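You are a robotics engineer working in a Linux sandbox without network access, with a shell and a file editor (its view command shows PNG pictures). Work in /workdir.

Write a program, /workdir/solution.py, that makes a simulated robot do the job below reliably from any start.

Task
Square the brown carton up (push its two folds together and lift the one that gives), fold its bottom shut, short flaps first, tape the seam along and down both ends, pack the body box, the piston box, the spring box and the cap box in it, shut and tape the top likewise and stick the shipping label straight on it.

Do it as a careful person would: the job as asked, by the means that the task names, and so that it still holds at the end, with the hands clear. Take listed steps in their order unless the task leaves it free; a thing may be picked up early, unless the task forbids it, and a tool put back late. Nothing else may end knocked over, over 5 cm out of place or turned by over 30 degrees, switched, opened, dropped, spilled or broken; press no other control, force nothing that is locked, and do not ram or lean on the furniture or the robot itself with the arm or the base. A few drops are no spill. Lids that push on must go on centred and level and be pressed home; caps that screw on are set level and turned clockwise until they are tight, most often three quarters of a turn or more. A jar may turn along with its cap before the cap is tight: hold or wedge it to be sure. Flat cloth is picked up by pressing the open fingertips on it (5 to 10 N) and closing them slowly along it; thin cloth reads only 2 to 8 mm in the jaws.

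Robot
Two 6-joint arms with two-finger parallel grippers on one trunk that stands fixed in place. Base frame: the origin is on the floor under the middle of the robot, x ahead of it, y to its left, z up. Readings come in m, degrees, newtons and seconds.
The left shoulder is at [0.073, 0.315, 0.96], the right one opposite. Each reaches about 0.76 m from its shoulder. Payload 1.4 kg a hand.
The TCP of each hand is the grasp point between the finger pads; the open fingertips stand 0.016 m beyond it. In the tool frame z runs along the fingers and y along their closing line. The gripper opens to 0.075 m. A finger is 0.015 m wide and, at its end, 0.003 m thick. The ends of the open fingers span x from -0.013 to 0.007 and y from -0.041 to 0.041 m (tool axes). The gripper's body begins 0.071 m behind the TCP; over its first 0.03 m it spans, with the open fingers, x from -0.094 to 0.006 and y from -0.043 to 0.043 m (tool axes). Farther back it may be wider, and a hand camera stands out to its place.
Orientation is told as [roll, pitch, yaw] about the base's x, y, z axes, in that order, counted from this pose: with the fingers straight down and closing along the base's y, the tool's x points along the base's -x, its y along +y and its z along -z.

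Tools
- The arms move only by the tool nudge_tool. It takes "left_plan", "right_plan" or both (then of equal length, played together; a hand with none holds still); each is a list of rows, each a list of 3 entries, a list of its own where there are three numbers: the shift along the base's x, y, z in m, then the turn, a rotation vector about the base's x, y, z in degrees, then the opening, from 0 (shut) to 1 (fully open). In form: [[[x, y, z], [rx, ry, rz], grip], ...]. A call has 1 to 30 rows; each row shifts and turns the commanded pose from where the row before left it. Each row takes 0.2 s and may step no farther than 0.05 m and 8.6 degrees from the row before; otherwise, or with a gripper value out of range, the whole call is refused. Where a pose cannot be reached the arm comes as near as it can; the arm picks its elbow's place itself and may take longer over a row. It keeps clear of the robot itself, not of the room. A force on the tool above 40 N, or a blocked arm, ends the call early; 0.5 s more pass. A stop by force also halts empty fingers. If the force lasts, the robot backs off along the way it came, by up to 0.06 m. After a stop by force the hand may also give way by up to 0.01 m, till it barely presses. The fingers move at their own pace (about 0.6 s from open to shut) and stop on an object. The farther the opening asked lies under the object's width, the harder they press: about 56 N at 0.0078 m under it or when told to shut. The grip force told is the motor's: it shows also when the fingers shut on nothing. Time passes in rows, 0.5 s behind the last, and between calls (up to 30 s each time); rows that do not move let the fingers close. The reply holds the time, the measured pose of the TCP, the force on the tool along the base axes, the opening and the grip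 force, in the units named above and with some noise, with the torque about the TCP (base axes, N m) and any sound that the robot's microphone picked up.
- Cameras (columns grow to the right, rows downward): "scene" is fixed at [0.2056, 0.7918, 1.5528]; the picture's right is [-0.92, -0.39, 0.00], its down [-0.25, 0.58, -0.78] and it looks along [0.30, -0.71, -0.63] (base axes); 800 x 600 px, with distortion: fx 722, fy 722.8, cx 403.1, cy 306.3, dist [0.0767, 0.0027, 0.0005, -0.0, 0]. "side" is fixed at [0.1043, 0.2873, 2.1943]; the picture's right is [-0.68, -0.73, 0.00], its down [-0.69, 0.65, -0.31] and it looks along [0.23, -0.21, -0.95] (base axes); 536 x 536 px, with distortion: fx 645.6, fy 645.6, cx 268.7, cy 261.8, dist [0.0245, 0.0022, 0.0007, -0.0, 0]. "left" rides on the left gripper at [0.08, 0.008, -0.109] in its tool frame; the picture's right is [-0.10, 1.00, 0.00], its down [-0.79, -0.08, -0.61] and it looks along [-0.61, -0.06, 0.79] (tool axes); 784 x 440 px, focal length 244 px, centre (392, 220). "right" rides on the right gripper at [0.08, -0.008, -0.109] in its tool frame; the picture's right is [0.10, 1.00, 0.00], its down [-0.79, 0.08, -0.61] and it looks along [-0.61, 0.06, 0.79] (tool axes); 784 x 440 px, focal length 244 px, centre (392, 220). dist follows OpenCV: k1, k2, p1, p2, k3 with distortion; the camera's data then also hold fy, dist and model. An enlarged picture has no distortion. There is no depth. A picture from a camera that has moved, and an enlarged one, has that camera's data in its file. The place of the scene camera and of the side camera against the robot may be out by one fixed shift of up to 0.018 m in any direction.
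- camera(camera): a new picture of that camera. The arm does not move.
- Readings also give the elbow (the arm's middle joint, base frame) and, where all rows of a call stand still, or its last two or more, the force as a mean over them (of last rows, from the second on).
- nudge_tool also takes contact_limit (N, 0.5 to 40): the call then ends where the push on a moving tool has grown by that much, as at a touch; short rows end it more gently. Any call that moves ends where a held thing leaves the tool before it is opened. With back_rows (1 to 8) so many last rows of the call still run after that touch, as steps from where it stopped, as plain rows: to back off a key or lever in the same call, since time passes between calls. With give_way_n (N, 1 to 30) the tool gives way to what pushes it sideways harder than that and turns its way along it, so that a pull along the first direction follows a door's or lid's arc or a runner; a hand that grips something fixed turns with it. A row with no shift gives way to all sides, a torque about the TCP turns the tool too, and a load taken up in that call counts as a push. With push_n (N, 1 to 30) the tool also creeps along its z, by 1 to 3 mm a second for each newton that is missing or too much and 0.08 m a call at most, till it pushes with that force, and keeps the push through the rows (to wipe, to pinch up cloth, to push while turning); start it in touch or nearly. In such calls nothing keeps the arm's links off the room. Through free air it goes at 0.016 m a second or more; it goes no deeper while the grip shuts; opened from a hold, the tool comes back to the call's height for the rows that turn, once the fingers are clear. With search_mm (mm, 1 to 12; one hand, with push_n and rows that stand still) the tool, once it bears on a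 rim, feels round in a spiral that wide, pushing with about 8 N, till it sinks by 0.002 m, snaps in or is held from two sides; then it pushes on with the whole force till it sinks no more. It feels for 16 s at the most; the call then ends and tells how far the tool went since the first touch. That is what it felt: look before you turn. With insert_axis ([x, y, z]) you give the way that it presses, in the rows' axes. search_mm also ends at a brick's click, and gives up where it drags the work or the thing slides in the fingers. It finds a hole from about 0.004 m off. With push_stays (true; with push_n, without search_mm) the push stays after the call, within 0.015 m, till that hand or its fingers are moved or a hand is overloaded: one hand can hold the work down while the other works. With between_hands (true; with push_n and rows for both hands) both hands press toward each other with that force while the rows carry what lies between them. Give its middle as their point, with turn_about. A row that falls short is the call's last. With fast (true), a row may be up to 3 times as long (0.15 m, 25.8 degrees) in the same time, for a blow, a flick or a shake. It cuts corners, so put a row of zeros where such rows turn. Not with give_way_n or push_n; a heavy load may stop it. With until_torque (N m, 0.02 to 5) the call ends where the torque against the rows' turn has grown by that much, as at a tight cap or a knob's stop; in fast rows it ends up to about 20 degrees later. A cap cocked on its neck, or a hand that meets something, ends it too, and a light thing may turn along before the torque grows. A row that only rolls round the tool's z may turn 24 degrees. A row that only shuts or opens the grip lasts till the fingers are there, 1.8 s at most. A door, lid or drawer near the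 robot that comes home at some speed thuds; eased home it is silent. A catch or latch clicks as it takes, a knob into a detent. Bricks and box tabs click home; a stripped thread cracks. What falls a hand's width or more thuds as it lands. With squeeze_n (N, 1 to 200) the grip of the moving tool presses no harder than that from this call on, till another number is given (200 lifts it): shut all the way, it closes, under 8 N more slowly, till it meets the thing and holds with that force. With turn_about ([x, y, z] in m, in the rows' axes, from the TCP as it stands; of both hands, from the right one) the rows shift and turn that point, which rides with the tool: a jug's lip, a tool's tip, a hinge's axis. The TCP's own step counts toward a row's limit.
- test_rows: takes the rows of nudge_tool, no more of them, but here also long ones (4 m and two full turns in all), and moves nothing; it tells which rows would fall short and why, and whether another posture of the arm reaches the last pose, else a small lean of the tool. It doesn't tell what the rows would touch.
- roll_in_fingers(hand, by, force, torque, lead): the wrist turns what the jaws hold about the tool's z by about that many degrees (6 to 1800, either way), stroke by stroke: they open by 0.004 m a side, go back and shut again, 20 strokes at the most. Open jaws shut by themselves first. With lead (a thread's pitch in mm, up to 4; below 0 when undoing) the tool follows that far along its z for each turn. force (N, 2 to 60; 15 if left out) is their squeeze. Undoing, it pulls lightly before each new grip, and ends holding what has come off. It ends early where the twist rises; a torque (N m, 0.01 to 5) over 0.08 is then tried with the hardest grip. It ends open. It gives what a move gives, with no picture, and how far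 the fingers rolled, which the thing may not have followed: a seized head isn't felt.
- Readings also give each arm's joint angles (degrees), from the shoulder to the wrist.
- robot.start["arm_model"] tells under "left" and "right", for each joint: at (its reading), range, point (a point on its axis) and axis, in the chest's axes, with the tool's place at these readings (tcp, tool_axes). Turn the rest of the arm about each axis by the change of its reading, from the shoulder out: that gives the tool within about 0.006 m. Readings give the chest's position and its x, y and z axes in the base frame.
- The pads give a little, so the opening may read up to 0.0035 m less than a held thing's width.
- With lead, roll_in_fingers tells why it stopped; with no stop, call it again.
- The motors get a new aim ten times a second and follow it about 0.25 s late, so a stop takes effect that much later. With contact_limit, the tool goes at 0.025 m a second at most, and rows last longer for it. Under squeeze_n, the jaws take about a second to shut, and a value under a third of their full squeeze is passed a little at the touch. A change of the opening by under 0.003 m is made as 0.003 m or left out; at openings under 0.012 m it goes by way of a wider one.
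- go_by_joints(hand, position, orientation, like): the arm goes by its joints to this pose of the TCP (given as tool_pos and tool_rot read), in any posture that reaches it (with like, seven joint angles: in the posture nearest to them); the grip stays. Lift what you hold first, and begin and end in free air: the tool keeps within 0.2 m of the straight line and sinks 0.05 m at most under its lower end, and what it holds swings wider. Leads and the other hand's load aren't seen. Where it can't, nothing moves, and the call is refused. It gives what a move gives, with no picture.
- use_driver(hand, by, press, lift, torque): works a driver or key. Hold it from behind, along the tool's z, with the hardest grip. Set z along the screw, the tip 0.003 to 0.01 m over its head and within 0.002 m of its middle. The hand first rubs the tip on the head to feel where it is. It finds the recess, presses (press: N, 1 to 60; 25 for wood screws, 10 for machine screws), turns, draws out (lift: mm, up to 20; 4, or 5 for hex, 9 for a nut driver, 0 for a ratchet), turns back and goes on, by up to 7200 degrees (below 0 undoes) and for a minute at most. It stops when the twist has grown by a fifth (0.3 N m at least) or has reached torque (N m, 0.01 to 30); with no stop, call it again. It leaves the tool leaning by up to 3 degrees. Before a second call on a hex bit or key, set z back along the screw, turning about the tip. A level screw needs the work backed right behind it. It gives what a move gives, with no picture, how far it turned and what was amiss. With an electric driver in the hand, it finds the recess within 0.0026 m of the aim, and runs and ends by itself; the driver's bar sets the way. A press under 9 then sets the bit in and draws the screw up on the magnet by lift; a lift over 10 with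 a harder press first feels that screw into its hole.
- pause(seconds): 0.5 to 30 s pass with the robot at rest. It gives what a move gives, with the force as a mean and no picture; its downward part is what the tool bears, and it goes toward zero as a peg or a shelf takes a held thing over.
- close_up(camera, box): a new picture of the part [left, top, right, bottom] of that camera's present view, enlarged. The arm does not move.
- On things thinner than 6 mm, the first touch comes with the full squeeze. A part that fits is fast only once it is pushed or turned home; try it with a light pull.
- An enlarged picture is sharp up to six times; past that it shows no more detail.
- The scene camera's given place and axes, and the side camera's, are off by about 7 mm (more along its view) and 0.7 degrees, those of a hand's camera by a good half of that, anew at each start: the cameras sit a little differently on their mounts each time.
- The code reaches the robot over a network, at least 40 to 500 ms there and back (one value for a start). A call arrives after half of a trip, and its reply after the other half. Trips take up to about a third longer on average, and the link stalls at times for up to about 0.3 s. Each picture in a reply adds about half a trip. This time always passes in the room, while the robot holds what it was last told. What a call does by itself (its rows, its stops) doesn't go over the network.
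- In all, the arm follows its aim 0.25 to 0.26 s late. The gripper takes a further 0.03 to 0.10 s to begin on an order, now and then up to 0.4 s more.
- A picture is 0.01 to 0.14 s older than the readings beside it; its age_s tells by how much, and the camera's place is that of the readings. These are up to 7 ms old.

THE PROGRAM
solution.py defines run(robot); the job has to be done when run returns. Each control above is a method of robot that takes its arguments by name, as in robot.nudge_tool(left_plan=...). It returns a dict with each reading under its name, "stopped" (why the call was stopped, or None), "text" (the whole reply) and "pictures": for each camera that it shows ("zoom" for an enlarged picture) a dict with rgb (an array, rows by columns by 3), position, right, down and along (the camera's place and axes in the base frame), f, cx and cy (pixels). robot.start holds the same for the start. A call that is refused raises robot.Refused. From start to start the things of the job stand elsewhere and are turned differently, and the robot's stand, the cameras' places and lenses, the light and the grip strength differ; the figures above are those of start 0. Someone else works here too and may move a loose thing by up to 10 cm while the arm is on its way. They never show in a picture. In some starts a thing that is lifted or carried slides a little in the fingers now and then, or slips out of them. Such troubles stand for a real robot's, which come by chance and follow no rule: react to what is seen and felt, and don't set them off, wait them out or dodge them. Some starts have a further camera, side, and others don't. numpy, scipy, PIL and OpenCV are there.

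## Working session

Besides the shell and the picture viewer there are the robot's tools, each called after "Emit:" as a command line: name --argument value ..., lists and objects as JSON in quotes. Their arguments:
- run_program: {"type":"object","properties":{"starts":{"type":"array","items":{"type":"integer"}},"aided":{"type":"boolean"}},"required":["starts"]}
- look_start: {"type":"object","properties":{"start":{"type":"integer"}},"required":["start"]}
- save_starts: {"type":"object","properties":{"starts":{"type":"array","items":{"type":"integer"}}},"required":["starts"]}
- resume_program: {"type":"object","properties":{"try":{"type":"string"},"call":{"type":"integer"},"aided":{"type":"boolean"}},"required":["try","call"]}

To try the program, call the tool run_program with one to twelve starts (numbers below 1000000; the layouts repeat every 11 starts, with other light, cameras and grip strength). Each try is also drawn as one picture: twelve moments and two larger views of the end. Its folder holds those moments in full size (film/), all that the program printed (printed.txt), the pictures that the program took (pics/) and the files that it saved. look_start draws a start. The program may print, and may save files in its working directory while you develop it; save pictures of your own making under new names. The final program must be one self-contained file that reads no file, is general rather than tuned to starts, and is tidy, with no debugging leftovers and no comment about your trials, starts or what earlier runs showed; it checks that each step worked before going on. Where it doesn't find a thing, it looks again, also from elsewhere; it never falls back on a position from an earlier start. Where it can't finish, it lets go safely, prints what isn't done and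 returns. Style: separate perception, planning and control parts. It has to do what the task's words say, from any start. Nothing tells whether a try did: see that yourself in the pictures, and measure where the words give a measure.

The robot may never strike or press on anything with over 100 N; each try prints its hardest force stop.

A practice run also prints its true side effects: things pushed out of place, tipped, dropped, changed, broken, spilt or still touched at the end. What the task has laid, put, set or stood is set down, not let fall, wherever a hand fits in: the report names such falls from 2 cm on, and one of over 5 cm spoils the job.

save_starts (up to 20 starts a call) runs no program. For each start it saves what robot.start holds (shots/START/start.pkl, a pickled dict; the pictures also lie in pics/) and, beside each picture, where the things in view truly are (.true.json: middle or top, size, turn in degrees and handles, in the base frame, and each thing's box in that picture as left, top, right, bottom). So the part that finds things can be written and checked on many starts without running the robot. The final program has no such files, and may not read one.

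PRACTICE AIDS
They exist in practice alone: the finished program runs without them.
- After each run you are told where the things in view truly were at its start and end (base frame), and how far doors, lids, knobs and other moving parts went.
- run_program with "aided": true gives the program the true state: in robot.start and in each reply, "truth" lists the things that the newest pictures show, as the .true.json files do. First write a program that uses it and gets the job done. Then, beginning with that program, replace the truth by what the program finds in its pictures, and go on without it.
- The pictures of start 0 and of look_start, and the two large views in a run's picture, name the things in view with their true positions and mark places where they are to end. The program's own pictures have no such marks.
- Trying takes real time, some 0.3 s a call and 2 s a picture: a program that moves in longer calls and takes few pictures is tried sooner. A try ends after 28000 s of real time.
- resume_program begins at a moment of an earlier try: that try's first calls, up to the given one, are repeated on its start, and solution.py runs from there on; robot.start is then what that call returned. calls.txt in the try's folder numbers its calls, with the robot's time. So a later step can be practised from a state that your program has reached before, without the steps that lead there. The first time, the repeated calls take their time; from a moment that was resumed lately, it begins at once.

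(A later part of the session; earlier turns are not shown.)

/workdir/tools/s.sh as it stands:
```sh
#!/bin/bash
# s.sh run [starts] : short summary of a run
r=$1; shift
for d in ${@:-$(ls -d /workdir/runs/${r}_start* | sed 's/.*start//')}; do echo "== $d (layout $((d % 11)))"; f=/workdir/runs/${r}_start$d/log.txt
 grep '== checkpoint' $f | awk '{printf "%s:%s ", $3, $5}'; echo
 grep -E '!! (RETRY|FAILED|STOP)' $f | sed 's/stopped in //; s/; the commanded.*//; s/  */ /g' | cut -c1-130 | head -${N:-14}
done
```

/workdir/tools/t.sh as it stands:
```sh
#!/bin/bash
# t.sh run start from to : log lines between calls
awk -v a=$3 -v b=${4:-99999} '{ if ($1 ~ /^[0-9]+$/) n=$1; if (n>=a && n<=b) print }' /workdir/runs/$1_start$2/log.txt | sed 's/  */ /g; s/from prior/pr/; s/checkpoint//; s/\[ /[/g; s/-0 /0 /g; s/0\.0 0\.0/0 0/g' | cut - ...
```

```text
truly, parts that move: brown carton front bottom flap turns from 90 (shut) to 0 (open) degrees: 0 at the start, -2.3 to 90.3 on the way, 90.3 at the end; brown carton left bottom flap turns from 90 (shut) to 0 (open) degrees: 0 at the start, 0 to 145.1 on the way, 90 at the end; brown carton back bottom flap turns from 90 (shut) to 0 (open) degrees: 0 at the start, -5.1 to 90.3 on the way, 90 at the end; brown carton left wall turns from 90 (shut) to 0 (open) degrees: 2 at the start, 2 to 135 on the way, 88.3 at the end; brown carton back wall turns from 90 (shut) to 0 (open) degrees: 178 at the start, 45 to 178 on the way, 91.7 at the end; brown carton left top flap turns from 90 (shut) to 0 (open) degrees: 0 at the start, 0 to 0 on the way, 0 at the end; brown carton front top flap turns from 90 (shut) to 0 (open) degrees: 0 at the start, -3.7 to 2 on the way, -0.8 at the end; brown carton back top flap turns from 90 (shut) to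 0 (open) degrees: 0 at the start, 0 to 7.1 on the way, 1.9 at the end
Trying again: the tape does not take
Trying again: the tape does not take
Trying again: the tape does not take

start 55: the program ran to its end; ended at 891 s after 581 calls; force stops 0; side effects: carton back bottom is still touched; carton front bottom is still touched; tape gun is still touched; picture: runs/073_start55/film.png
truly, at the start (base frame, m): brown carton middle [0.534, 0.087, 0.742], turned -106.0 degrees; body box middle [0.487, 0.387, 0.762], turned -88.0 degrees; brown carton inside top [0.494, 0.098, 0.818], turned -106.0 degrees; piston box middle [0.487, 0.299, 0.762], turned -93.0 degrees; spring box middle [0.609, 0.387, 0.762], turned -91.0 degrees; cap box middle [0.609, 0.299, 0.762], turned -87.0 degrees; shipping label middle [0.503, -0.382, 0.815], turned -115.0 degrees; brown carton back bottom flap middle [0.41, -0.034, 0.751], turned to 0.0 degrees (shut 90.0, open 0.0); brown carton right bottom flap middle [0.406, -0.064, 0.744], turned to -0.0 degrees (shut 90.0, open 0.0); brown carton back wall middle [0.494, -0.057, 0.751], turned to 178.0 degrees (shut 90.0, open 0.0); brown carton front bottom flap middle [0.451, 0.11, 0.742], turned to 0.0 degrees (shut 90.0, open 0.0); brown carton left bottom flap middle [0.463, 0.138, 0.748], turned to 0.0 degrees (shut 90.0, open 0.0); brown carton back top flap middle [0.577, -0.081, 0.751], turned to 0.0 degrees (shut 90.0, open 0.0); brown carton left wall middle [0.542, 0.116, 0.748], turned to 2.0 degrees (shut 90.0, open 0.0); brown carton front top flap middle [0.617, 0.063, 0.742], turned to 0.0 degrees (shut 90.0, open 0.0); brown carton left top flap middle [0.622, 0.093, 0.748], turned to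 0.0 degrees (shut 90.0, open 0.0)
truly, at the end (base frame, m): brown carton middle [0.489, -0.047, 0.864], turned -23.0 degrees; body box middle [0.487, 0.387, 0.762], turned -88.0 degrees; brown carton inside top [0.518, 0.023, 0.906], turned -23.0 degrees; piston box middle [0.487, 0.299, 0.762], turned -93.0 degrees; spring box middle [0.609, 0.387, 0.762], turned -91.0 degrees; cap box middle [0.609, 0.299, 0.762], turned -87.0 degrees; shipping label middle [0.503, -0.382, 0.815], turned -115.0 degrees; brown carton left bottom flap middle [0.458, 0.048, 0.908], turned to 90.0 degrees (shut 90.0, open 0.0); brown carton left wall middle [0.423, 0.064, 0.864], turned to 87.5 degrees (shut 90.0, open 0.0); red tape gun middle [0.66, -0.04, 1.014], turned -28.0 degrees; brown carton front bottom flap middle [0.503, -0.012, 0.912], turned to 90.3 degrees (shut 90.0, open 0.0); brown carton back bottom flap middle [0.539, 0.057, 0.912], turned to 90.3 degrees (shut 90.0, open 0.0); brown carton back wall middle [0.554, 0.092, 0.864], turned to 92.5 degrees (shut 90.0, open 0.0); brown carton left top flap middle [0.423, 0.064, 0.781], turned to 0.0 degrees (shut 90.0, open 0.0); brown carton right bottom flap middle [0.585, -0.003, 0.908], turned to 90.1 degrees (shut 90.0, open 0.0); brown carton back top flap middle [0.554, 0.09, 0.778], turned to 2.7 degrees (shut 90.0, open 0.0)
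truly, parts that move: brown carton back bottom flap turns from 90 (shut) to 0 (open) degrees: 0 at the start, -4.6 to 90.3 on the way, 90.3 at the end; brown carton right bottom flap turns from 90 (shut) to 0 (open) degrees: -0 at the start, -0 to 140.9 on the way, 90.1 at the end; brown carton back wall turns from 90 (shut) to 0 (open) degrees: 178 at the start, 48.7 to 178 on the way, 92.5 at the end; brown carton front bottom flap turns from 90 (shut) to 0 (open) degrees: 0 at the start, -3.8 to 90.3 on the way, 90.3 at the end; brown carton left bottom flap turns from 90 (shut) to 0 (open) degrees: 0 at the start, 0 to 142.9 on the way, 90 at the end; brown carton back top flap turns from 90 (shut) to 0 (open) degrees: 0 at the start, 0 to 6.4 on the way, 2.7 at the end; brown carton left wall turns from 90 (shut) to 0 (open) degrees: 2 at the start, 2 to 131.3 on the way, 87.5 at the end; brown carton front top flap turns from 90 (shut) to 0 (open) degrees: 0 at the start, -3.7 to 1.8 on the way, -1.7 at the end
Trying again: the tape does not take
Trying again: the tape does not take
Trying again: the tape does not take

start 56: the program ran to its end; ended at 850 s after 570 calls; force stops 0; side effects: carton back bottom is still touched; carton front bottom is still touched; tape gun is still touched; picture: runs/073_start56/film.png
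truly, at the start (base frame, m): brown carton middle [0.421, 0.009, 0.742], turned -69.0 degrees; body box middle [0.393, 0.293, 0.762], turned -88.0 degrees; brown carton inside top [0.382, -0.007, 0.818], turned -69.0 degrees; piston box middle [0.393, 0.205, 0.762], turned -93.0 degrees; spring box middle [0.515, 0.292, 0.762], turned -91.0 degrees; cap box middle [0.515, 0.204, 0.762], turned -87.0 degrees; shipping label middle [0.381, -0.491, 0.815], turned -101.0 degrees; brown carton left bottom flap middle [0.333, 0.006, 0.748], turned to 0.0 degrees (shut 90.0, open 0.0); brown carton front bottom flap middle [0.341, -0.023, 0.742], turned to 0.0 degrees (shut 90.0, open 0.0); brown carton back bottom flap middle [0.396, -0.163, 0.751], turned to 0.0 degrees (shut 90.0, open 0.0); brown carton left wall middle [0.41, 0.037, 0.748], turned to 2.0 degrees (shut 90.0, open 0.0); brown carton back wall middle [0.476, -0.131, 0.751], turned to 178.0 degrees (shut 90.0, open 0.0); brown carton left top flap middle [0.487, 0.067, 0.748], turned to 0.0 degrees (shut 90.0, open 0.0); brown carton front top flap middle [0.501, 0.04, 0.742], turned to 0.0 degrees (shut 90.0, open 0.0); brown carton back top flap middle [0.556, -0.099, 0.751], turned to 0.0 degrees (shut 90.0, open 0.0); orange t-shirt middle [0.652, 0.491, 0.78], its own corners (two of the hem, then the upper outer ends) [[0.696, 0.432, 0.745], [0.648, 0.468, 0.745], [0.658, 0.59, 0.745], [0.735, 0.453, 0.745]], the middle of its top edge [0.645, 0.516, 0.801], 17% lying open
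truly, at the end (base frame, m): brown carton middle [0.424, -0.105, 0.864], turned -27.0 degrees; body box middle [0.393, 0.293, 0.762], turned -88.0 degrees; brown carton inside top [0.459, -0.036, 0.906], turned -27.0 degrees; piston box middle [0.393, 0.205, 0.762], turned -93.0 degrees; spring box middle [0.515, 0.292, 0.762], turned -91.0 degrees; cap box middle [0.515, 0.204, 0.762], turned -87.0 degrees; shipping label middle [0.381, -0.491, 0.815], turned -101.0 degrees; brown carton left bottom flap middle [0.4, -0.008, 0.908], turned to 90.0 degrees (shut 90.0, open 0.0); brown carton left wall middle [0.366, 0.011, 0.864], turned to 87.5 degrees (shut 90.0, open 0.0); red tape gun middle [0.584, -0.101, 1.011], turned -31.0 degrees; brown carton front bottom flap middle [0.441, -0.071, 0.912], turned to 90.3 degrees (shut 90.0, open 0.0); brown carton back bottom flap middle [0.482, -0.005, 0.912], turned to 90.3 degrees (shut 90.0, open 0.0); brown carton back wall middle [0.499, 0.029, 0.864], turned to 92.6 degrees (shut 90.0, open 0.0); brown carton left top flap middle [0.366, 0.011, 0.781], turned to 0.0 degrees (shut 90.0, open 0.0); brown carton right bottom flap middle [0.523, -0.068, 0.908], turned to 90.2 degrees (shut 90.0, open 0.0); brown carton back top flap middle [0.499, 0.028, 0.778], turned to 1.8 degrees (shut 90.0, open 0.0)
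truly, parts that move: brown carton left bottom flap turns from 90 (shut) to 0 (open) degrees: 0 at the start, 0 to 145.7 on the way, 90 at the end; brown carton front bottom flap turns from 90 (shut) to 0 (open) degrees: 0 at the start, -2.3 to 90.3 on the way, 90.3 at the end; brown carton back bottom flap turns from 90 (shut) to 0 (open) degrees: 0 at the start, -7.5 to 90.3 on the way, 90.3 at the end; brown carton left wall turns from 90 (shut) to 0 (open) degrees: 2 at the start, 2 to 135 on the way, 87.5 at the end; brown carton back wall turns from 90 (shut) to 0 (open) degrees: 178 at the start, 45 to 178 on the way, 92.6 at the end; brown carton left top flap turns from 90 (shut) to 0 (open) degrees: 0 at the start, 0 to 0 on the way, 0 at the end; brown carton front top flap turns from 90 (shut) to 0 (open) degrees: 0 at the start, -3.7 to 2.6 on the way, -1.5 at the end; brown carton back top flap turns from 90 (shut) to 0 (open) degrees: 0 at the start, 0 to 7.6 on the way, 1.8 at the end
Trying again: the tape does not take
Trying again: the tape does not take
Trying again: the tape does not take

start 57: the program ran to its end; ended at 963 s after 588 calls; force stops 0; side effects: carton back bottom is still touched; carton front bottom is still touched; tape gun is still touched; picture: runs/073_start57/film.png
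truly, at the start (base frame, m): brown carton middle [0.398, 0.115, 0.742], turned -84.0 degrees; body box middle [0.33, 0.384, 0.762], turned -89.0 degrees; brown carton inside top [0.356, 0.111, 0.818], turned -84.0 degrees; piston box middle [0.328, 0.296, 0.762], turned -94.0 degrees; spring box middle [0.452, 0.381, 0.762], turned -92.0 degrees; cap box middle [0.45, 0.293, 0.762], turned -88.0 degrees; shipping label middle [0.331, -0.387, 0.815], turned -80.0 degrees; brown carton back bottom flap middle [0.328, -0.043, 0.751], turned to 0.0 degrees (shut 90.0, open 0.0); grey goods tray middle [0.39, 0.339, 0.745], turned -91.0 degrees; brown carton front bottom flap middle [0.312, 0.106, 0.742], turned to 0.0 degrees (shut 90.0, open 0.0); brown carton back wall middle [0.414, -0.034, 0.751], turned to 178.0 degrees (shut 90.0, open 0.0); brown carton left bottom flap middle [0.313, 0.137, 0.748], turned to 0.0 degrees (shut 90.0, open 0.0); brown carton left wall middle [0.395, 0.145, 0.748], turned to 2.0 degrees (shut 90.0, open 0.0); brown carton back top flap middle [0.499, -0.025, 0.751], turned to 0.0 degrees (shut 90.0, open 0.0); brown carton front top flap middle [0.484, 0.124, 0.742], turned to 0.0 degrees (shut 90.0, open 0.0); red tape gun middle [0.423, -0.217, 0.769], turned 1.0 degrees
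truly, at the end (base frame, m): body box middle [0.33, 0.384, 0.762], turned -89.0 degrees; brown carton inside top [0.458, -0.068, 0.906], turned -20.0 degrees; piston box middle [0.328, 0.296, 0.762], turned -94.0 degrees; spring box middle [0.452, 0.381, 0.762], turned -92.0 degrees; cap box middle [0.45, 0.293, 0.762], turned -88.0 degrees; shipping label middle [0.331, -0.387, 0.815], turned -80.0 degrees; brown carton left bottom flap middle [0.395, -0.047, 0.908], turned to 90.0 degrees (shut 90.0, open 0.0); brown carton left wall middle [0.36, -0.032, 0.864], turned to 87.8 degrees (shut 90.0, open 0.0); red tape gun middle [0.596, -0.121, 1.01], turned -27.0 degrees; brown carton front bottom flap middle [0.445, -0.104, 0.912], turned to 90.3 degrees (shut 90.0, open 0.0); brown carton back bottom flap middle [0.476, -0.033, 0.912], turned to 90.2 degrees (shut 90.0, open 0.0); brown carton back wall middle [0.489, 0.003, 0.864], turned to 92.2 degrees (shut 90.0, open 0.0); brown carton left top flap middle [0.36, -0.032, 0.781], turned to 0.0 degrees (shut 90.0, open 0.0); brown carton right bottom flap middle [0.526, -0.09, 0.908], turned to 90.1 degrees (shut 90.0, open 0.0); brown carton back top flap middle [0.488, 0.002, 0.778], turned to 1.7 degrees (shut 90.0, open 0.0); brown carton right wall middle [0.561, -0.104, 0.864], turned to 87.8 degrees (shut 90.0, open 0.0)
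truly, parts that move: brown carton back bottom flap turns from 90 (shut) to 0 (open) degrees: 0 at the start, -8.2 to 90.3 on the way, 90.2 at the end; brown carton front bottom flap turns from 90 (shut) to 0 (open) degrees: 0 at the start, -2.3 to 90.3 on the way, 90.3 at the end; brown carton back wall turns from 90 (shut) to 0 (open) degrees: 178 at the start, 45 to 178 on the way, 92.2 at the end; brown carton left bottom flap turns from 90 (shut) to 0 (open) degrees: 0 at the start, 0 to 141.6 on the way, 90 at the end; brown carton left wall turns from 90 (shut) to 0 (open) degrees: 2 at the start, 2 to 135 on the way, 87.8 at the end; brown carton back top flap turns from 90 (shut) to 0 (open) degrees: 0 at the start, 0 to 7.3 on the way, 1.7 at the end; brown carton front top flap turns from 90 (shut) to 0 (open) degrees: 0 at the start, -4.1 to 2.6 on the way, -0.2 at the end; brown carton left top flap turns from 90 (shut) to 0 (open) degrees: 0 at the start, 0 to 0 on the way, 0 at the end
Trying again: the tape does not take
Trying again: the tape does not take
Trying again: the tape does not take

start 58: the program ran to its end; ended at 879 s after 577 calls; force stops 0; side effects: carton back bottom is still touched; carton front bottom is still touched; tape gun is still touched; picture: runs/073_start58/film.png
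truly, at the start (base frame, m): brown carton middle [0.42, 0.167, 0.742], turned -78.0 degrees; body box middle [0.387, 0.437, 0.762], turned -88.0 degrees; brown carton inside top [0.379, 0.158, 0.818], turned -78.0 degrees; piston box middle [0.387, 0.349, 0.762], turned -93.0 degrees; spring box middle [0.509, 0.437, 0.762], turned -91.0 degrees; cap box middle [0.509, 0.349, 0.762], turned -87.0 degrees; shipping label middle [0.422, -0.337, 0.815], turned -97.0 degrees; brown carton back bottom flap middle [0.367, 0.002, 0.751], turned to 0.0 degrees (shut 90.0, open 0.0); brown carton front bottom flap middle [0.336, 0.149, 0.742], turned to 0.0 degrees (shut 90.0, open 0.0); brown carton left bottom flap middle [0.333, 0.179, 0.748], turned to 0.0 degrees (shut 90.0, open 0.0); brown carton back wall middle [0.451, 0.02, 0.751], turned to 178.0 degrees (shut 90.0, open 0.0); brown carton left wall middle [0.414, 0.196, 0.748], turned to 2.0 degrees (shut 90.0, open 0.0); grey goods tray middle [0.448, 0.393, 0.745], turned -90.0 degrees; brown carton back top flap middle [0.536, 0.038, 0.751], turned to 0.0 degrees (shut 90.0, open 0.0); brown carton left top flap middle [0.494, 0.213, 0.748], turned to 0.0 degrees (shut 90.0, open 0.0); red tape gun middle [0.461, -0.164, 0.769], turned -3.0 degrees
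truly, at the end (base frame, m): body box middle [0.387, 0.437, 0.762], turned -88.0 degrees; brown carton inside top [0.455, -0.02, 0.906], turned -15.0 degrees; piston box middle [0.387, 0.349, 0.762], turned -93.0 degrees; spring box middle [0.509, 0.437, 0.762], turned -91.0 degrees; cap box middle [0.509, 0.349, 0.762], turned -87.0 degrees; shipping label middle [0.422, -0.337, 0.815], turned -97.0 degrees; brown carton left bottom flap middle [0.392, -0.004, 0.908], turned to 90.0 degrees (shut 90.0, open 0.0); brown carton left wall middle [0.355, 0.008, 0.864], turned to 87.5 degrees (shut 90.0, open 0.0); red tape gun middle [0.588, -0.055, 1.015], turned -16.0 degrees; brown carton front bottom flap middle [0.445, -0.057, 0.912], turned to 90.3 degrees (shut 90.0, open 0.0); brown carton back bottom flap middle [0.471, 0.016, 0.912], turned to 90.3 degrees (shut 90.0, open 0.0); brown carton back wall middle [0.481, 0.053, 0.864], turned to 92.5 degrees (shut 90.0, open 0.0); brown carton right bottom flap middle [0.525, -0.037, 0.908], turned to 90.2 degrees (shut 90.0, open 0.0); brown carton left top flap middle [0.355, 0.008, 0.781], turned to 0.0 degrees (shut 90.0, open 0.0); brown carton back top flap middle [0.481, 0.052, 0.778], turned to 1.3 degrees (shut 90.0, open 0.0); brown carton right top flap middle [0.561, -0.049, 0.782], turned to 0.0 degrees (shut 90.0, open 0.0)
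truly, parts that move: brown carton back bottom flap turns from 90 (shut) to 0 (open) degrees: 0 at the start, -7.6 to 90.3 on the way, 90.3 at the end; brown carton front bottom flap turns from 90 (shut) to 0 (open) degrees: 0 at the start, -2.4 to 90.4 on the way, 90.3 at the end; brown carton left bottom flap turns from 90 (shut) to 0 (open) degrees: 0 at the start, 0 to 140.8 on the way, 90 at the end; brown carton back wall turns from 90 (shut) to 0 (open) degrees: 178 at the start, 45 to 178 on the way, 92.5 at the end; brown carton left wall turns from 90 (shut) to 0 (open) degrees: 2 at the start, 2 to 135 on the way, 87.5 at the end; brown carton back top flap turns from 90 (shut) to 0 (open) degrees: 0 at the start, 0 to 6.9 on the way, 1.3 at the end; brown carton left top flap turns from 90 (shut) to 0 (open) degrees: 0 at the start, 0 to 0 on the way, 0 at the end; brown carton front top flap turns from 90 (shut) to 0 (open) degrees: 0 at the start, -3.8 to 2.2 on the way, -0.3 at the end
Trying again: the tape does not take
Trying again: the tape does not take
Trying again: the tape does not take

start 59: the program ran to its end; ended at 983 s after 643 calls; force stops 0; side effects: carton back bottom is still touched; carton front bottom is still touched; tape gun is still touched; picture: runs/073_start59/film.png
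truly, at the start (base frame, m): brown carton middle [0.458, 0.032, 0.742], turned 19.0 degrees; body box middle [0.388, 0.326, 0.762], turned -83.0 degrees; brown carton inside top [0.471, -0.008, 0.819], turned 19.0 degrees; piston box middle [0.396, 0.239, 0.762], turned -88.0 degrees; spring box middle [0.51, 0.336, 0.762], turned -86.0 degrees; cap box middle [0.517, 0.249, 0.762], turned -82.0 degrees; shipping label middle [0.424, -0.428, 0.815], turned -103.0 degrees; grey goods tray middle [0.453, 0.288, 0.745], turned -85.0 degrees; label feeder middle [0.449, -0.433, 0.777], turned -103.0 degrees; brown carton left top flap middle [0.402, 0.1, 0.749], turned to 0.0 degrees (shut 90.0, open 0.0); brown carton front top flap middle [0.429, 0.114, 0.743], turned to 0.0 degrees (shut 90.0, open 0.0); red tape gun middle [0.472, -0.261, 0.769], turned 6.0 degrees; brown carton back top flap middle [0.571, 0.162, 0.752], turned to -0.4 degrees (shut 90.0, open 0.0); brown carton left wall middle [0.429, 0.022, 0.749], turned to 2.0 degrees (shut 90.0, open 0.0); brown carton back wall middle [0.599, 0.081, 0.751], turned to 178.0 degrees (shut 90.0, open 0.0); brown carton left bottom flap middle [0.456, -0.056, 0.748], turned to 0.0 degrees (shut 90.0, open 0.0)
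truly, at the end (base frame, m): brown carton middle [0.44, -0.104, 0.864], turned -22.0 degrees; body box middle [0.388, 0.326, 0.762], turned -83.0 degrees; brown carton inside top [0.468, -0.032, 0.906], turned -22.0 degrees; piston box middle [0.396, 0.239, 0.762], turned -88.0 degrees; spring box middle [0.51, 0.336, 0.762], turned -86.0 degrees; cap box middle [0.517, 0.249, 0.762], turned -82.0 degrees; shipping label middle [0.424, -0.428, 0.815], turned -103.0 degrees; brown carton left bottom flap middle [0.407, -0.009, 0.908], turned to 90.0 degrees (shut 90.0, open 0.0); brown carton left wall middle [0.372, 0.006, 0.864], turned to 87.4 degrees (shut 90.0, open 0.0); red tape gun middle [0.608, -0.086, 1.011], turned -29.0 degrees; brown carton front bottom flap middle [0.454, -0.068, 0.912], turned to 90.3 degrees (shut 90.0, open 0.0); brown carton back bottom flap middle [0.489, 0.001, 0.912], turned to 90.2 degrees (shut 90.0, open 0.0); brown carton back wall middle [0.503, 0.037, 0.864], turned to 92.6 degrees (shut 90.0, open 0.0); brown carton left top flap middle [0.372, 0.006, 0.781], turned to -0.1 degrees (shut 90.0, open 0.0); brown carton right bottom flap middle [0.536, -0.057, 0.908], turned to 90.1 degrees (shut 90.0, open 0.0); brown carton back top flap middle [0.502, 0.035, 0.778], turned to 2.0 degrees (shut 90.0, open 0.0)
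truly, parts that move: brown carton left top flap turns from 90 (shut) to 0 (open) degrees: 0 at the start, -0.2 to 0 on the way, -0.1 at the end; brown carton front top flap turns from 90 (shut) to 0 (open) degrees: 0 at the start, -4.5 to 1.9 on the way, -1.4 at the end; brown carton back top flap turns from 90 (shut) to 0 (open) degrees: -0.4 at the start, -1.5 to 7.1 on the way, 2 at the end; brown carton left wall turns from 90 (shut) to 0 (open) degrees: 2 at the start, 2 to 133.3 on the way, 87.4 at the end; brown carton back wall turns from 90 (shut) to 0 (open) degrees: 178 at the start, 46.7 to 178 on the way, 92.6 at the end; brown carton left bottom flap turns from 90 (shut) to 0 (open) degrees: 0 at the start, -0.1 to 143.5 on the way, 90 at the end; brown carton right top flap turns from 90 (shut) to 0 (open) degrees: -0 at the start, -0 to 0.6 on the way, 0.4 at the end; brown carton back bottom flap turns from 90 (shut) to 0 (open) degrees: 0 at the start, -6.7 to 90.3 on the way, 90.2 at the end
Trying again: the carton did not open
Trying again: the tape does not take
Trying again: the tape does not take
Trying again: the tape does not take

start 60: the program ran to its end; ended at 997 s after 596 calls; force stops 0; side effects: carton back bottom is still touched; carton front bottom is still touched; tape gun is still touched; picture: runs/073_start60/film.png
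truly, at the start (base frame, m): brown carton middle [0.545, 0.173, 0.742], turned -88.0 degrees; body box middle [0.437, 0.437, 0.762], turned -88.0 degrees; brown carton inside top [0.503, 0.172, 0.818], turned -88.0 degrees; piston box middle [0.437, 0.349, 0.762], turned -93.0 degrees; spring box middle [0.559, 0.437, 0.762], turned -91.0 degrees; cap box middle [0.559, 0.349, 0.762], turned -87.0 degrees; shipping label middle [0.433, -0.351, 0.815], turned -106.0 degrees; brown carton back bottom flap middle [0.464, 0.021, 0.751], turned to 0.0 degrees (shut 90.0, open 0.0); brown carton right bottom flap middle [0.468, -0.009, 0.744], turned to -0.0 degrees (shut 90.0, open 0.0); brown carton front bottom flap middle [0.459, 0.171, 0.742], turned to 0.0 degrees (shut 90.0, open 0.0); brown carton back wall middle [0.55, 0.024, 0.751], turned to 178.0 degrees (shut 90.0, open 0.0); brown carton left bottom flap middle [0.462, 0.201, 0.748], turned to 0.0 degrees (shut 90.0, open 0.0); red tape gun middle [0.538, -0.175, 0.769], turned -2.0 degrees; grey goods tray middle [0.498, 0.393, 0.745], turned -90.0 degrees; brown carton left wall middle [0.544, 0.203, 0.748], turned to 2.0 degrees (shut 90.0, open 0.0); brown carton back top flap middle [0.636, 0.026, 0.751], turned to 0.0 degrees (shut 90.0, open 0.0)
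truly, at the end (base frame, m): brown carton middle [0.455, -0.075, 0.864], turned -17.0 degrees; body box middle [0.437, 0.437, 0.762], turned -88.0 degrees; brown carton inside top [0.478, -0.002, 0.906], turned -17.0 degrees; piston box middle [0.437, 0.349, 0.762], turned -93.0 degrees; spring box middle [0.559, 0.437, 0.762], turned -91.0 degrees; cap box middle [0.559, 0.349, 0.762], turned -87.0 degrees; shipping label middle [0.433, -0.351, 0.815], turned -106.0 degrees; brown carton left bottom flap middle [0.415, 0.016, 0.908], turned to 90.0 degrees (shut 90.0, open 0.0); brown carton left wall middle [0.379, 0.029, 0.864], turned to 87.4 degrees (shut 90.0, open 0.0); red tape gun middle [0.617, -0.047, 1.01], turned -19.0 degrees; brown carton front bottom flap middle [0.466, -0.039, 0.912], turned to 90.3 degrees (shut 90.0, open 0.0); brown carton back bottom flap middle [0.496, 0.033, 0.912], turned to 90.2 degrees (shut 90.0, open 0.0); brown carton back wall middle [0.507, 0.069, 0.864], turned to 92.6 degrees (shut 90.0, open 0.0); brown carton left top flap middle [0.379, 0.029, 0.781], turned to -0.0 degrees (shut 90.0, open 0.0); brown carton right bottom flap middle [0.547, -0.022, 0.908], turned to 90.2 degrees (shut 90.0, open 0.0); brown carton back top flap middle [0.507, 0.068, 0.778], turned to 1.5 degrees (shut 90.0, open 0.0)
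truly, parts that move: brown carton back bottom flap turns from 90 (shut) to 0 (open) degrees: 0 at the start, -7.4 to 90.3 on the way, 90.2 at the end; brown carton right bottom flap turns from 90 (shut) to 0 (open) degrees: -0 at the start, -0 to 140 on the way, 90.2 at the end; brown carton front bottom flap turns from 90 (shut) to 0 (open) degrees: 0 at the start, -2.2 to 90.4 on the way, 90.3 at the end; brown carton back wall turns from 90 (shut) to 0 (open) degrees: 178 at the start, 45.1 to 178 on the way, 92.6 at the end; brown carton left bottom flap turns from 90 (shut) to 0 (open) degrees: 0 at the start, 0 to 145.1 on the way, 90 at the end; brown carton left wall turns from 90 (shut) to 0 (open) degrees: 2 at the start, 2 to 130.6 on the way, 87.4 at the end; brown carton back top flap turns from 90 (shut) to 0 (open) degrees: 0 at the start, -0.1 to 6.4 on the way, 1.5 at the end; brown carton left top flap turns from 90 (shut) to 0 (open) degrees: 0 at the start, 0 to 0 on the way, -0 at the end
Trying again: the tape does not take
Trying again: the tape does not take
Trying again: the tape does not take

start 61: the program ran to its end; ended at 940 s after 556 calls; force stops 0; side effects: carton back bottom is still touched; carton front bottom is still touched; tape gun is still touched; picture: runs/073_start61/film.png
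truly, at the start (base frame, m): brown carton middle [0.403, 0.165, 0.742], turned -90.0 degrees; body box middle [0.337, 0.437, 0.762], turned -88.0 degrees; brown carton inside top [0.361, 0.165, 0.818], turned -90.0 degrees; piston box middle [0.337, 0.349, 0.762], turned -93.0 degrees; spring box middle [0.459, 0.437, 0.762], turned -91.0 degrees; cap box middle [0.459, 0.349, 0.762], turned -87.0 degrees; shipping label middle [0.377, -0.33, 0.815], turned -90.0 degrees; brown carton back bottom flap middle [0.317, 0.015, 0.751], turned to 0.0 degrees (shut 90.0, open 0.0); brown carton right bottom flap middle [0.321, -0.015, 0.744], turned to -0.0 degrees (shut 90.0, open 0.0); brown carton back wall middle [0.403, 0.015, 0.751], turned to 178.0 degrees (shut 90.0, open 0.0); brown carton right wall middle [0.403, -0.015, 0.744], turned to 2.0 degrees (shut 90.0, open 0.0); brown carton front bottom flap middle [0.317, 0.165, 0.742], turned to 0.0 degrees (shut 90.0, open 0.0); brown carton left bottom flap middle [0.321, 0.195, 0.748], turned to 0.0 degrees (shut 90.0, open 0.0); grey goods tray middle [0.398, 0.393, 0.745], turned -90.0 degrees; brown carton back top flap middle [0.49, 0.015, 0.751], turned to 0.0 degrees (shut 90.0, open 0.0); brown carton right top flap middle [0.486, -0.015, 0.744], turned to -0.0 degrees (shut 90.0, open 0.0)
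truly, at the end (base frame, m): brown carton middle [0.451, -0.084, 0.863], turned -23.0 degrees; body box middle [0.337, 0.437, 0.762], turned -88.0 degrees; brown carton inside top [0.481, -0.013, 0.905], turned -23.0 degrees; piston box middle [0.337, 0.349, 0.762], turned -93.0 degrees; spring box middle [0.459, 0.437, 0.762], turned -91.0 degrees; cap box middle [0.459, 0.349, 0.762], turned -87.0 degrees; shipping label middle [0.377, -0.33, 0.815], turned -90.0 degrees; brown carton left bottom flap middle [0.418, 0.013, 0.907], turned to 90.0 degrees (shut 90.0, open 0.0); brown carton left wall middle [0.383, 0.028, 0.863], turned to 89.3 degrees (shut 90.0, open 0.0); red tape gun middle [0.621, -0.079, 1.008], turned -30.0 degrees; brown carton front bottom flap middle [0.466, -0.048, 0.911], turned to 90.3 degrees (shut 90.0, open 0.0); brown carton back bottom flap middle [0.497, 0.022, 0.911], turned to 90.1 degrees (shut 90.0, open 0.0); brown carton back wall middle [0.512, 0.057, 0.863], turned to 90.7 degrees (shut 90.0, open 0.0); brown carton left top flap middle [0.383, 0.028, 0.78], turned to 0.0 degrees (shut 90.0, open 0.0); brown carton right bottom flap middle [0.545, -0.039, 0.907], turned to 90.0 degrees (shut 90.0, open 0.0); brown carton front top flap middle [0.448, -0.09, 0.777], turned to -10.6 degrees (shut 90.0, open 0.0)
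truly, parts that move: brown carton back bottom flap turns from 90 (shut) to 0 (open) degrees: 0 at the start, -8.7 to 90.3 on the way, 90.1 at the end; brown carton right bottom flap turns from 90 (shut) to 0 (open) degrees: -0 at the start, -0 to 142.5 on the way, 90 at the end; brown carton back wall turns from 90 (shut) to 0 (open) degrees: 178 at the start, 45 to 178 on the way, 90.7 at the end; brown carton right wall turns from 90 (shut) to 0 (open) degrees: 2 at the start, 2 to 135 on the way, 89.3 at the end; brown carton front bottom flap turns from 90 (shut) to 0 (open) degrees: 0 at the start, -2.4 to 90.3 on the way, 90.3 at the end; brown carton left bottom flap turns from 90 (shut) to 0 (open) degrees: 0 at the start, 0 to 141.4 on the way, 90 at the end; brown carton back top flap turns from 90 (shut) to 0 (open) degrees: 0 at the start, 0 to 11.7 on the way, 11.7 at the end; brown carton right top flap turns from 90 (shut) to 0 (open) degrees: -0 at the start, -0 to 1.1 on the way, 0.9 at the end
Trying again: an arm was stopped
Trying again: the tape does not take
Trying again: the tape does not take

start 62: the program ran to its end; ended at 923 s after 585 calls; force stops 0; side effects: carton back bottom is still touched; carton front bottom is still touched; tape gun is still touched; picture: runs/073_start62/film.png
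truly, at the start (base frame, m): brown carton middle [0.422, 0.057, 0.742], turned -72.0 degrees; body box middle [0.387, 0.341, 0.762], turned -89.0 degrees; brown carton inside top [0.382, 0.043, 0.818], turned -72.0 degrees; piston box middle [0.385, 0.253, 0.762], turned -94.0 degrees; spring box middle [0.509, 0.339, 0.762], turned -92.0 degrees; cap box middle [0.507, 0.251, 0.762], turned -88.0 degrees; shipping label middle [0.429, -0.471, 0.815], turned -83.0 degrees; label feeder middle [0.455, -0.467, 0.777], turned -83.0 degrees; grey goods tray middle [0.447, 0.296, 0.745], turned -91.0 degrees; red tape gun middle [0.457, -0.293, 0.769], turned -1.0 degrees; brown carton left bottom flap middle [0.335, 0.059, 0.748], turned to 0.0 degrees (shut 90.0, open 0.0); brown carton left wall middle [0.413, 0.085, 0.748], turned to 2.0 degrees (shut 90.0, open 0.0); brown carton front bottom flap middle [0.34, 0.03, 0.742], turned to 0.0 degrees (shut 90.0, open 0.0); brown carton left top flap middle [0.491, 0.111, 0.748], turned to 0.0 degrees (shut 90.0, open 0.0); brown carton right bottom flap middle [0.4, -0.14, 0.744], turned to -0.0 degrees (shut 90.0, open 0.0); brown carton front top flap middle [0.504, 0.084, 0.742], turned to 0.0 degrees (shut 90.0, open 0.0)
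truly, at the end (base frame, m): brown carton middle [0.43, -0.079, 0.864], turned -29.0 degrees; body box middle [0.387, 0.341, 0.762], turned -89.0 degrees; brown carton inside top [0.467, -0.012, 0.906], turned -29.0 degrees; piston box middle [0.385, 0.253, 0.762], turned -94.0 degrees; spring box middle [0.509, 0.339, 0.762], turned -92.0 degrees; cap box middle [0.507, 0.251, 0.762], turned -88.0 degrees; shipping label middle [0.429, -0.471, 0.815], turned -83.0 degrees; brown carton left bottom flap middle [0.409, 0.018, 0.908], turned to 90.0 degrees (shut 90.0, open 0.0); red tape gun middle [0.591, -0.088, 1.012], turned -35.0 degrees; brown carton front bottom flap middle [0.448, -0.046, 0.912], turned to 90.3 degrees (shut 90.0, open 0.0); brown carton back bottom flap middle [0.491, 0.018, 0.912], turned to 90.2 degrees (shut 90.0, open 0.0); brown carton back wall middle [0.51, 0.052, 0.864], turned to 92.6 degrees (shut 90.0, open 0.0); brown carton right bottom flap middle [0.53, -0.046, 0.908], turned to 90.0 degrees (shut 90.0, open 0.0); brown carton back top flap middle [0.509, 0.051, 0.778], turned to 1.8 degrees (shut 90.0, open 0.0); brown carton front top flap middle [0.43, -0.079, 0.778], turned to 0.9 degrees (shut 90.0, open 0.0); brown carton right wall middle [0.563, -0.066, 0.864], turned to 87.4 degrees (shut 90.0, open 0.0)
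truly, parts that move: brown carton left bottom flap turns from 90 (shut) to 0 (open) degrees: 0 at the start, 0 to 146.1 on the way, 90 at the end; brown carton left wall turns from 90 (shut) to 0 (open) degrees: 2 at the start, 2 to 133 on the way, 87.4 at the end; brown carton front bottom flap turns from 90 (shut) to 0 (open) degrees: 0 at the start, -2.4 to 90.3 on the way, 90.3 at the end; brown carton left top flap turns from 90 (shut) to 0 (open) degrees: 0 at the start, 0 to 0 on the way, 0 at the end; brown carton right bottom flap turns from 90 (shut) to 0 (open) degrees: -0 at the start, -0 to 138.1 on the way, 90 at the end; brown carton front top flap turns from 90 (shut) to 0 (open) degrees: 0 at the start, -3.5 to 4.9 on the way, 0.9 at the end; brown carton back bottom flap turns from 90 (shut) to 0 (open) degrees: 0 at the start, -6.6 to 90.3 on the way, 90.2 at the end; brown carton back wall turns from 90 (shut) to 0 (open) degrees: 178 at the start, 47 to 178 on the way, 92.6 at the end
Trying again: the tape does not take
Trying again: the tape does not take
Trying again: the tape does not take

start 65: the program ran to its end; ended at 2271 s after 1221 calls; force stops 0; side effects: none; picture: runs/073_start65/film.png
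truly, at the start (base frame, m): brown carton middle [0.505, 0.207, 0.742], turned -66.0 degrees; body box middle [0.44, 0.49, 0.762], turned -88.0 degrees; brown carton inside top [0.466, 0.19, 0.818], turned -66.0 degrees; piston box middle [0.439, 0.402, 0.762], turned -93.0 degrees; spring box middle [0.562, 0.489, 0.762], turned -91.0 degrees; cap box middle [0.561, 0.401, 0.762], turned -87.0 degrees; shipping label middle [0.437, -0.316, 0.815], turned -106.0 degrees; grey goods tray middle [0.5, 0.445, 0.745], turned -90.0 degrees; brown carton back bottom flap middle [0.486, 0.035, 0.751], turned to 0.0 degrees (shut 90.0, open 0.0); brown carton front bottom flap middle [0.426, 0.172, 0.742], turned to 0.0 degrees (shut 90.0, open 0.0); brown carton left bottom flap middle [0.417, 0.201, 0.748], turned to 0.0 degrees (shut 90.0, open 0.0); brown carton right bottom flap middle [0.501, 0.009, 0.744], turned to -0.0 degrees (shut 90.0, open 0.0); brown carton left wall middle [0.493, 0.234, 0.748], turned to 2.0 degrees (shut 90.0, open 0.0); brown carton left top flap middle [0.568, 0.267, 0.748], turned to 0.0 degrees (shut 90.0, open 0.0); brown carton back wall middle [0.565, 0.069, 0.751], turned to 178.0 degrees (shut 90.0, open 0.0); brown carton front top flap middle [0.584, 0.241, 0.742], turned to 0.0 degrees (shut 90.0, open 0.0)
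truly, at the end (base frame, m): brown carton middle [0.568, 0.028, 0.79], turned -170.0 degrees; shipping label middle [0.55, 0.137, 0.84], turned -80.0 degrees; label feeder middle [0.462, -0.323, 0.777], turned -106.0 degrees; grey goods tray middle [0.501, 0.445, 0.745], turned -90.0 degrees; brown carton right top flap middle [0.487, 0.092, 0.834], turned to 89.7 degrees (shut 90.0, open 0.0); brown carton back top flap middle [0.547, 0.142, 0.838], turned to 90.0 degrees (shut 90.0, open 0.0); brown carton back wall middle [0.541, 0.18, 0.79], turned to 90.4 degrees (shut 90.0, open 0.0); brown carton right wall middle [0.449, 0.086, 0.79], turned to 89.6 degrees (shut 90.0, open 0.0); brown carton back bottom flap middle [0.547, 0.142, 0.742], turned to 90.0 degrees (shut 90.0, open 0.0); brown carton front top flap middle [0.561, 0.066, 0.838], turned to 89.5 degrees (shut 90.0, open 0.0)
truly, parts that move: brown carton back bottom flap turns from 90 (shut) to 0 (open) degrees: 0 at the start, -4.1 to 90.3 on the way, 90 at the end; brown carton front bottom flap turns from 90 (shut) to 0 (open) degrees: 0 at the start, -2.3 to 90.3 on the way, 90 at the end; brown carton left bottom flap turns from 90 (shut) to 0 (open) degrees: 0 at the start, 0 to 143.3 on the way, 89.7 at the end; brown carton right bottom flap turns from 90 (shut) to 0 (open) degrees: -0 at the start, -0 to 137 on the way, 89.7 at the end; brown carton left wall turns from 90 (shut) to 0 (open) degrees: 2 at the start, 2 to 135 on the way, 89.6 at the end; brown carton left top flap turns from 90 (shut) to 0 (open) degrees: 0 at the start, -5.3 to 133.1 on the way, 89.7 at the end; brown carton back wall turns from 90 (shut) to 0 (open) degrees: 178 at the start, 45 to 178 on the way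, 90.4 at the end; brown carton front top flap turns from 90 (shut) to 0 (open) degrees: 0 at the start, -1.2 to 90.3 on the way, 89.5 at the end
Trying again: the carton does not stay square
Trying again: the piston box has been moved
Trying again: the tape does not take
Trying again: the tape does not take
```

```bash
cd /workdir; tools/s.sh 073 58 65; n=$(grep -m1 'checkpoint long-1' runs/073_start58/log.txt | awk '{print $5}'); CUT=200 tools/t.sh 073 58 $((n+8)) $((n+26)); diff old/v72/control.py src/control.py | grep -c .
```

```text
== 58 (layout 3)
survey:62 gun:106 blank:123 square:164 up:183 short-1:219 turned-1:239 long-1:295 long-1:384 long-1:471 long-1:558 
!! RETRY 315 seal the tape does not take
!! RETRY 401 seal the tape does not take
!! RETRY 489 seal the tape does not take
!! FAILED 577 the tape does not take
== 65 (layout 10)
survey:61 gun:103 blank:132 blank:203 square:247 up:266 short-1:301 turned-1:320 long-1:376 bottom:430 over:453 placed:473 packed:762 short1:800 turned1:823 creased:844 long1:899 long1:952 long1:1040 top:1097 shifted:1115 label:1171 home:1220 rest:1221 
!! RETRY 173 square_up the carton does not stay square
!! RETRY 547 pack the piston box has been moved
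!! RETRY 917 seal the tape does not take
!! RETRY 973 seal the tape does not take
303 move t466 R 411 -189 767 e -3 -2 -4/0 1 0 F -1 0 -1 w54
 !! body 303 move right -0.014
304 move t467 R 411 -190 768 e -4 -3 -3/-1 1 0 F 0 0 0 w54
 !! body 304 move right -0.014
305 move t469 R 411 -189 768 e -4 -2 -3/0 1 0 F 0 -1 -1 w22
 !! body 305 move right -0.014
306 move t471 R 416 -185 853 e 1 2 -3/0 0 0 F 0 0 -5 w22
 !! body 306 move right -0.013
 plan tape [12.56 2.84 54. -0.01 80. -44.32 -70.21] 0.214
308 tape_far t482 R 604 -78 1082 e -3 1 -4/0 1 0 F -3 0 -5 w22
309 move t484 R 597 -78 1049 e 1 -3 -6/0 1 0 F 2 0 -4 w22 lag49
310 move t485 R 595 -75 1055 e -1 1 -0/0 0 0 F 2 0 -4 w22 lag45*
311 move t486 R 586 -72 1059 e 2 0 4/0 -1 0 F 5 -2 -3 w22
 roller [-120.136 -1.197 -51.333] shift [0. 0.718 0. ]
312 move t488 L 395 -6 927 e -3 5 -6/1 1 1 F -2 2 16 w28 | R 585 -72 1093 e 2 0 -2/0 -1 0 F 2 -1 -4 w22
 roller [-120.33 -0.594 -17.402] shift [0. 1.074 0. ]
313 move t491 R 587 -71 1060 e 0 3 4/0 -1 0 F 1 -1 -3 w22
 roller [-121.507 -3.025 -50.526] shift [-3.33 2.889 0. ]
314 move t493 L 395 -6 927 e -3 5 -6/1 1 1 F -2 2 17 w28 | R 586 -74 1093 e 0 2 -3/0 0 0 F 1 -2 -5 w22
 roller [-120.349 1.032 -17.533] shift [-3.33 2.27 0. ]
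315 move t495 R 586 -74 1060 e -1 1 5/0 -1 0 F 2 0 -2 w22
 roller [-121.657 0.288 -50.236] shift [-3.349 2.097 0. ]
!! RETRY 315 seal the tape does not take
316 move t498 L 396 -7 931 e 1 -1 4/0 -1 0 F -2 1 5 w28 | R 585 -73 1061 e -1 1 1/0 -1 0 F 2 -1 -3 w22
317 move t500 L 399 -8 939 e 4 -2 12/-1 -2 1 F -1 2 4 w48
318 move t502 R 586 -73 1061 e 0 1 1/0 -1 0 F 1 0 -4 w22
319 move t504 L 369 2 977 e -1 1 0/0 0 0 F 0 0 -1 w48 | R 586 -69 1107 e -1 1 -3/0 1 0 F -2 -1 -6 w22 lag48*
 see 322 carton 0.79/0.66/0.76/0.82/0.79 (siscle) at [0.477 -0.038 0.864] h-19 pr [-3. 0.] 0.4 open 89/89 kb=53/57 ERR 0.4 -1.7 0.7 | -0.1 -0.1 -0.0
29
```

```bash
cd /workdir && n=$(grep -m1 'checkpoint long-1' runs/072_start47/log.txt | awk '{print $5}'); CUT=200 tools/t.sh 072 47 $((n+8)) $((n+22)); diff old/v72/control.py src/control.py | head -120
```

```text
308 move t544 R 414 -191 856 e 3 0 -0/0 -1 0 F 3 1 -5 w22
 plan tape [13.78 0. 54. 0.06 80. -42.69 -69.39] 0.238
310 tape_far t556 R 618 -42 1088 e 1 0 1/0 0 0 F 1 -1 -4 w22
311 move t558 R 607 -43 1051 e 3 -4 -6/0 1 0 F 4 0 -3 w22 lag52
312 move t559 R 604 -37 1055 e 0 2 -3/0 0 0 F 2 1 -4 w22 lag52*
313 move t561 R 603 -38 1058 e -1 1 1/0 0 0 F 0 0 -5 w22 lag49*
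314 move t562 R 595 -37 1060 e 3 -2 3/0 -1 0 F 4 0 -4 w22 lag46
 roller [-123.509 0.643 -51.889] shift [0. -0.386 0. ]
315 move t565 L 414 23 926 e -3 4 -6/1 1 1 F -2 2 16 w28 | R 594 -35 1099 e 1 -1 2/0 -1 -1 F 2 -3 -4 w22 lag46
 ! 315 ['heard: rip']
 roller [-120.444 0.663 -13.069] shift [0. -0.784 0. ]
316 move t566 L 412 22 926 e -5 3 -6/1 1 0 F 0 1 15 w28 g4:10+0,93 | R 596 -35 1100 e 0 0 3/0 -1 -1 F 0 -2 -4 w22
 roller [-123.01 0.318 -11.897] shift [-3.444 -0.975 0. ]
317 move t569 R 585 -30 1132 e -4 3 4/0 0 0 F 3 0 -2 w22 lag46
 roller [-94.258 -3.698 19.159] shift [-3.444 1.244 0. ]
318 move t570 R 586 -32 1130 e -3 1 3/0 0 0 F 0 0 -4 w22
319 move t571 R 589 -32 1132 e 1 0 4/0 -1 0 F 1 1 -3 w22
320 move t572 R 589 -31 1128 e 0 1 -0/0 0 0 F -2 0 -6 w22
321 move t574 R 588 -32 1124 e 0 2 3/0 -1 0 F 0 1 -1 w22
 ! 321 ['heard: rip']
 roller [-98.747 -2.919 11.651] shift [-3.444 2.996 0. ]
322 move t575 R 578 -29 1123 e 7 2 3/0 -3 0 F 3 0 3 w22
 ! 322 ['heard: rip']
 roller [-69.375 -2.926 10.998] shift [-3.444 4.751 0. ]
10c10,11
< MAX_LAG = 0.05  # a loaded arm that rests much farther than this from its order counts as blocked
---
> # An arm counts as blocked if it rests too far from its order: it may lag by so much, and by so much more for each newton that it pushes with.
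> FREE_LAG, LAG_PER_NEWTON, LOADED_LAG = 0.034, 0.005, 0.045
78c79
<         """A stop makes the arm's pose its order; a load has pulled it down a little since."""
---
>         """A stop makes the arm's pose its order; a load has pulled it part of the way down since."""
80c81,82
<         self.order[hand] = told_pose(hand, q + np.degrees(self._bearing(hand, q) / JOINT_STIFFNESS), self.offset[hand])
---
>         sunk = 0.6 * np.degrees(self._bearing(hand, q) / JOINT_STIFFNESS) if self.width(hand) > 0.01 else 0.0
>         self.order[hand] = told_pose(hand, q + sunk, self.offset[hand])
100c102,103
<         torque *= MAX_GIVE / max(MAX_GIVE, np.linalg.norm(slope @ (torque / JOINT_STIFFNESS)))
---
>         give = np.linalg.norm(slope @ (torque / JOINT_STIFFNESS))
>         torque /= max(1.0, give / MAX_GIVE, (give - LAG_PER_NEWTON * np.linalg.norm(force)) / FREE_LAG)
108c111
<         least = told_pose(hand, q + np.degrees(self._bearing(hand, q) / JOINT_STIFFNESS), self.offset[hand])
---
>         least = told_pose(hand, q + 0.88 * np.degrees(self._bearing(hand, q) / JOINT_STIFFNESS), self.offset[hand])
110c113,115
<         return order.toward(least, min(1.0, (lag - MAX_LAG) / (lag - sag))) if self.load[hand] and lag > max(MAX_LAG, sag) + 0.002 else order
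---
>         if self.load[hand] is None or lag < max(LOADED_LAG, sag) + 0.002:
>             return order
>         return order.toward(least, min(1.0, (lag - LOADED_LAG) / (lag - sag)))
```

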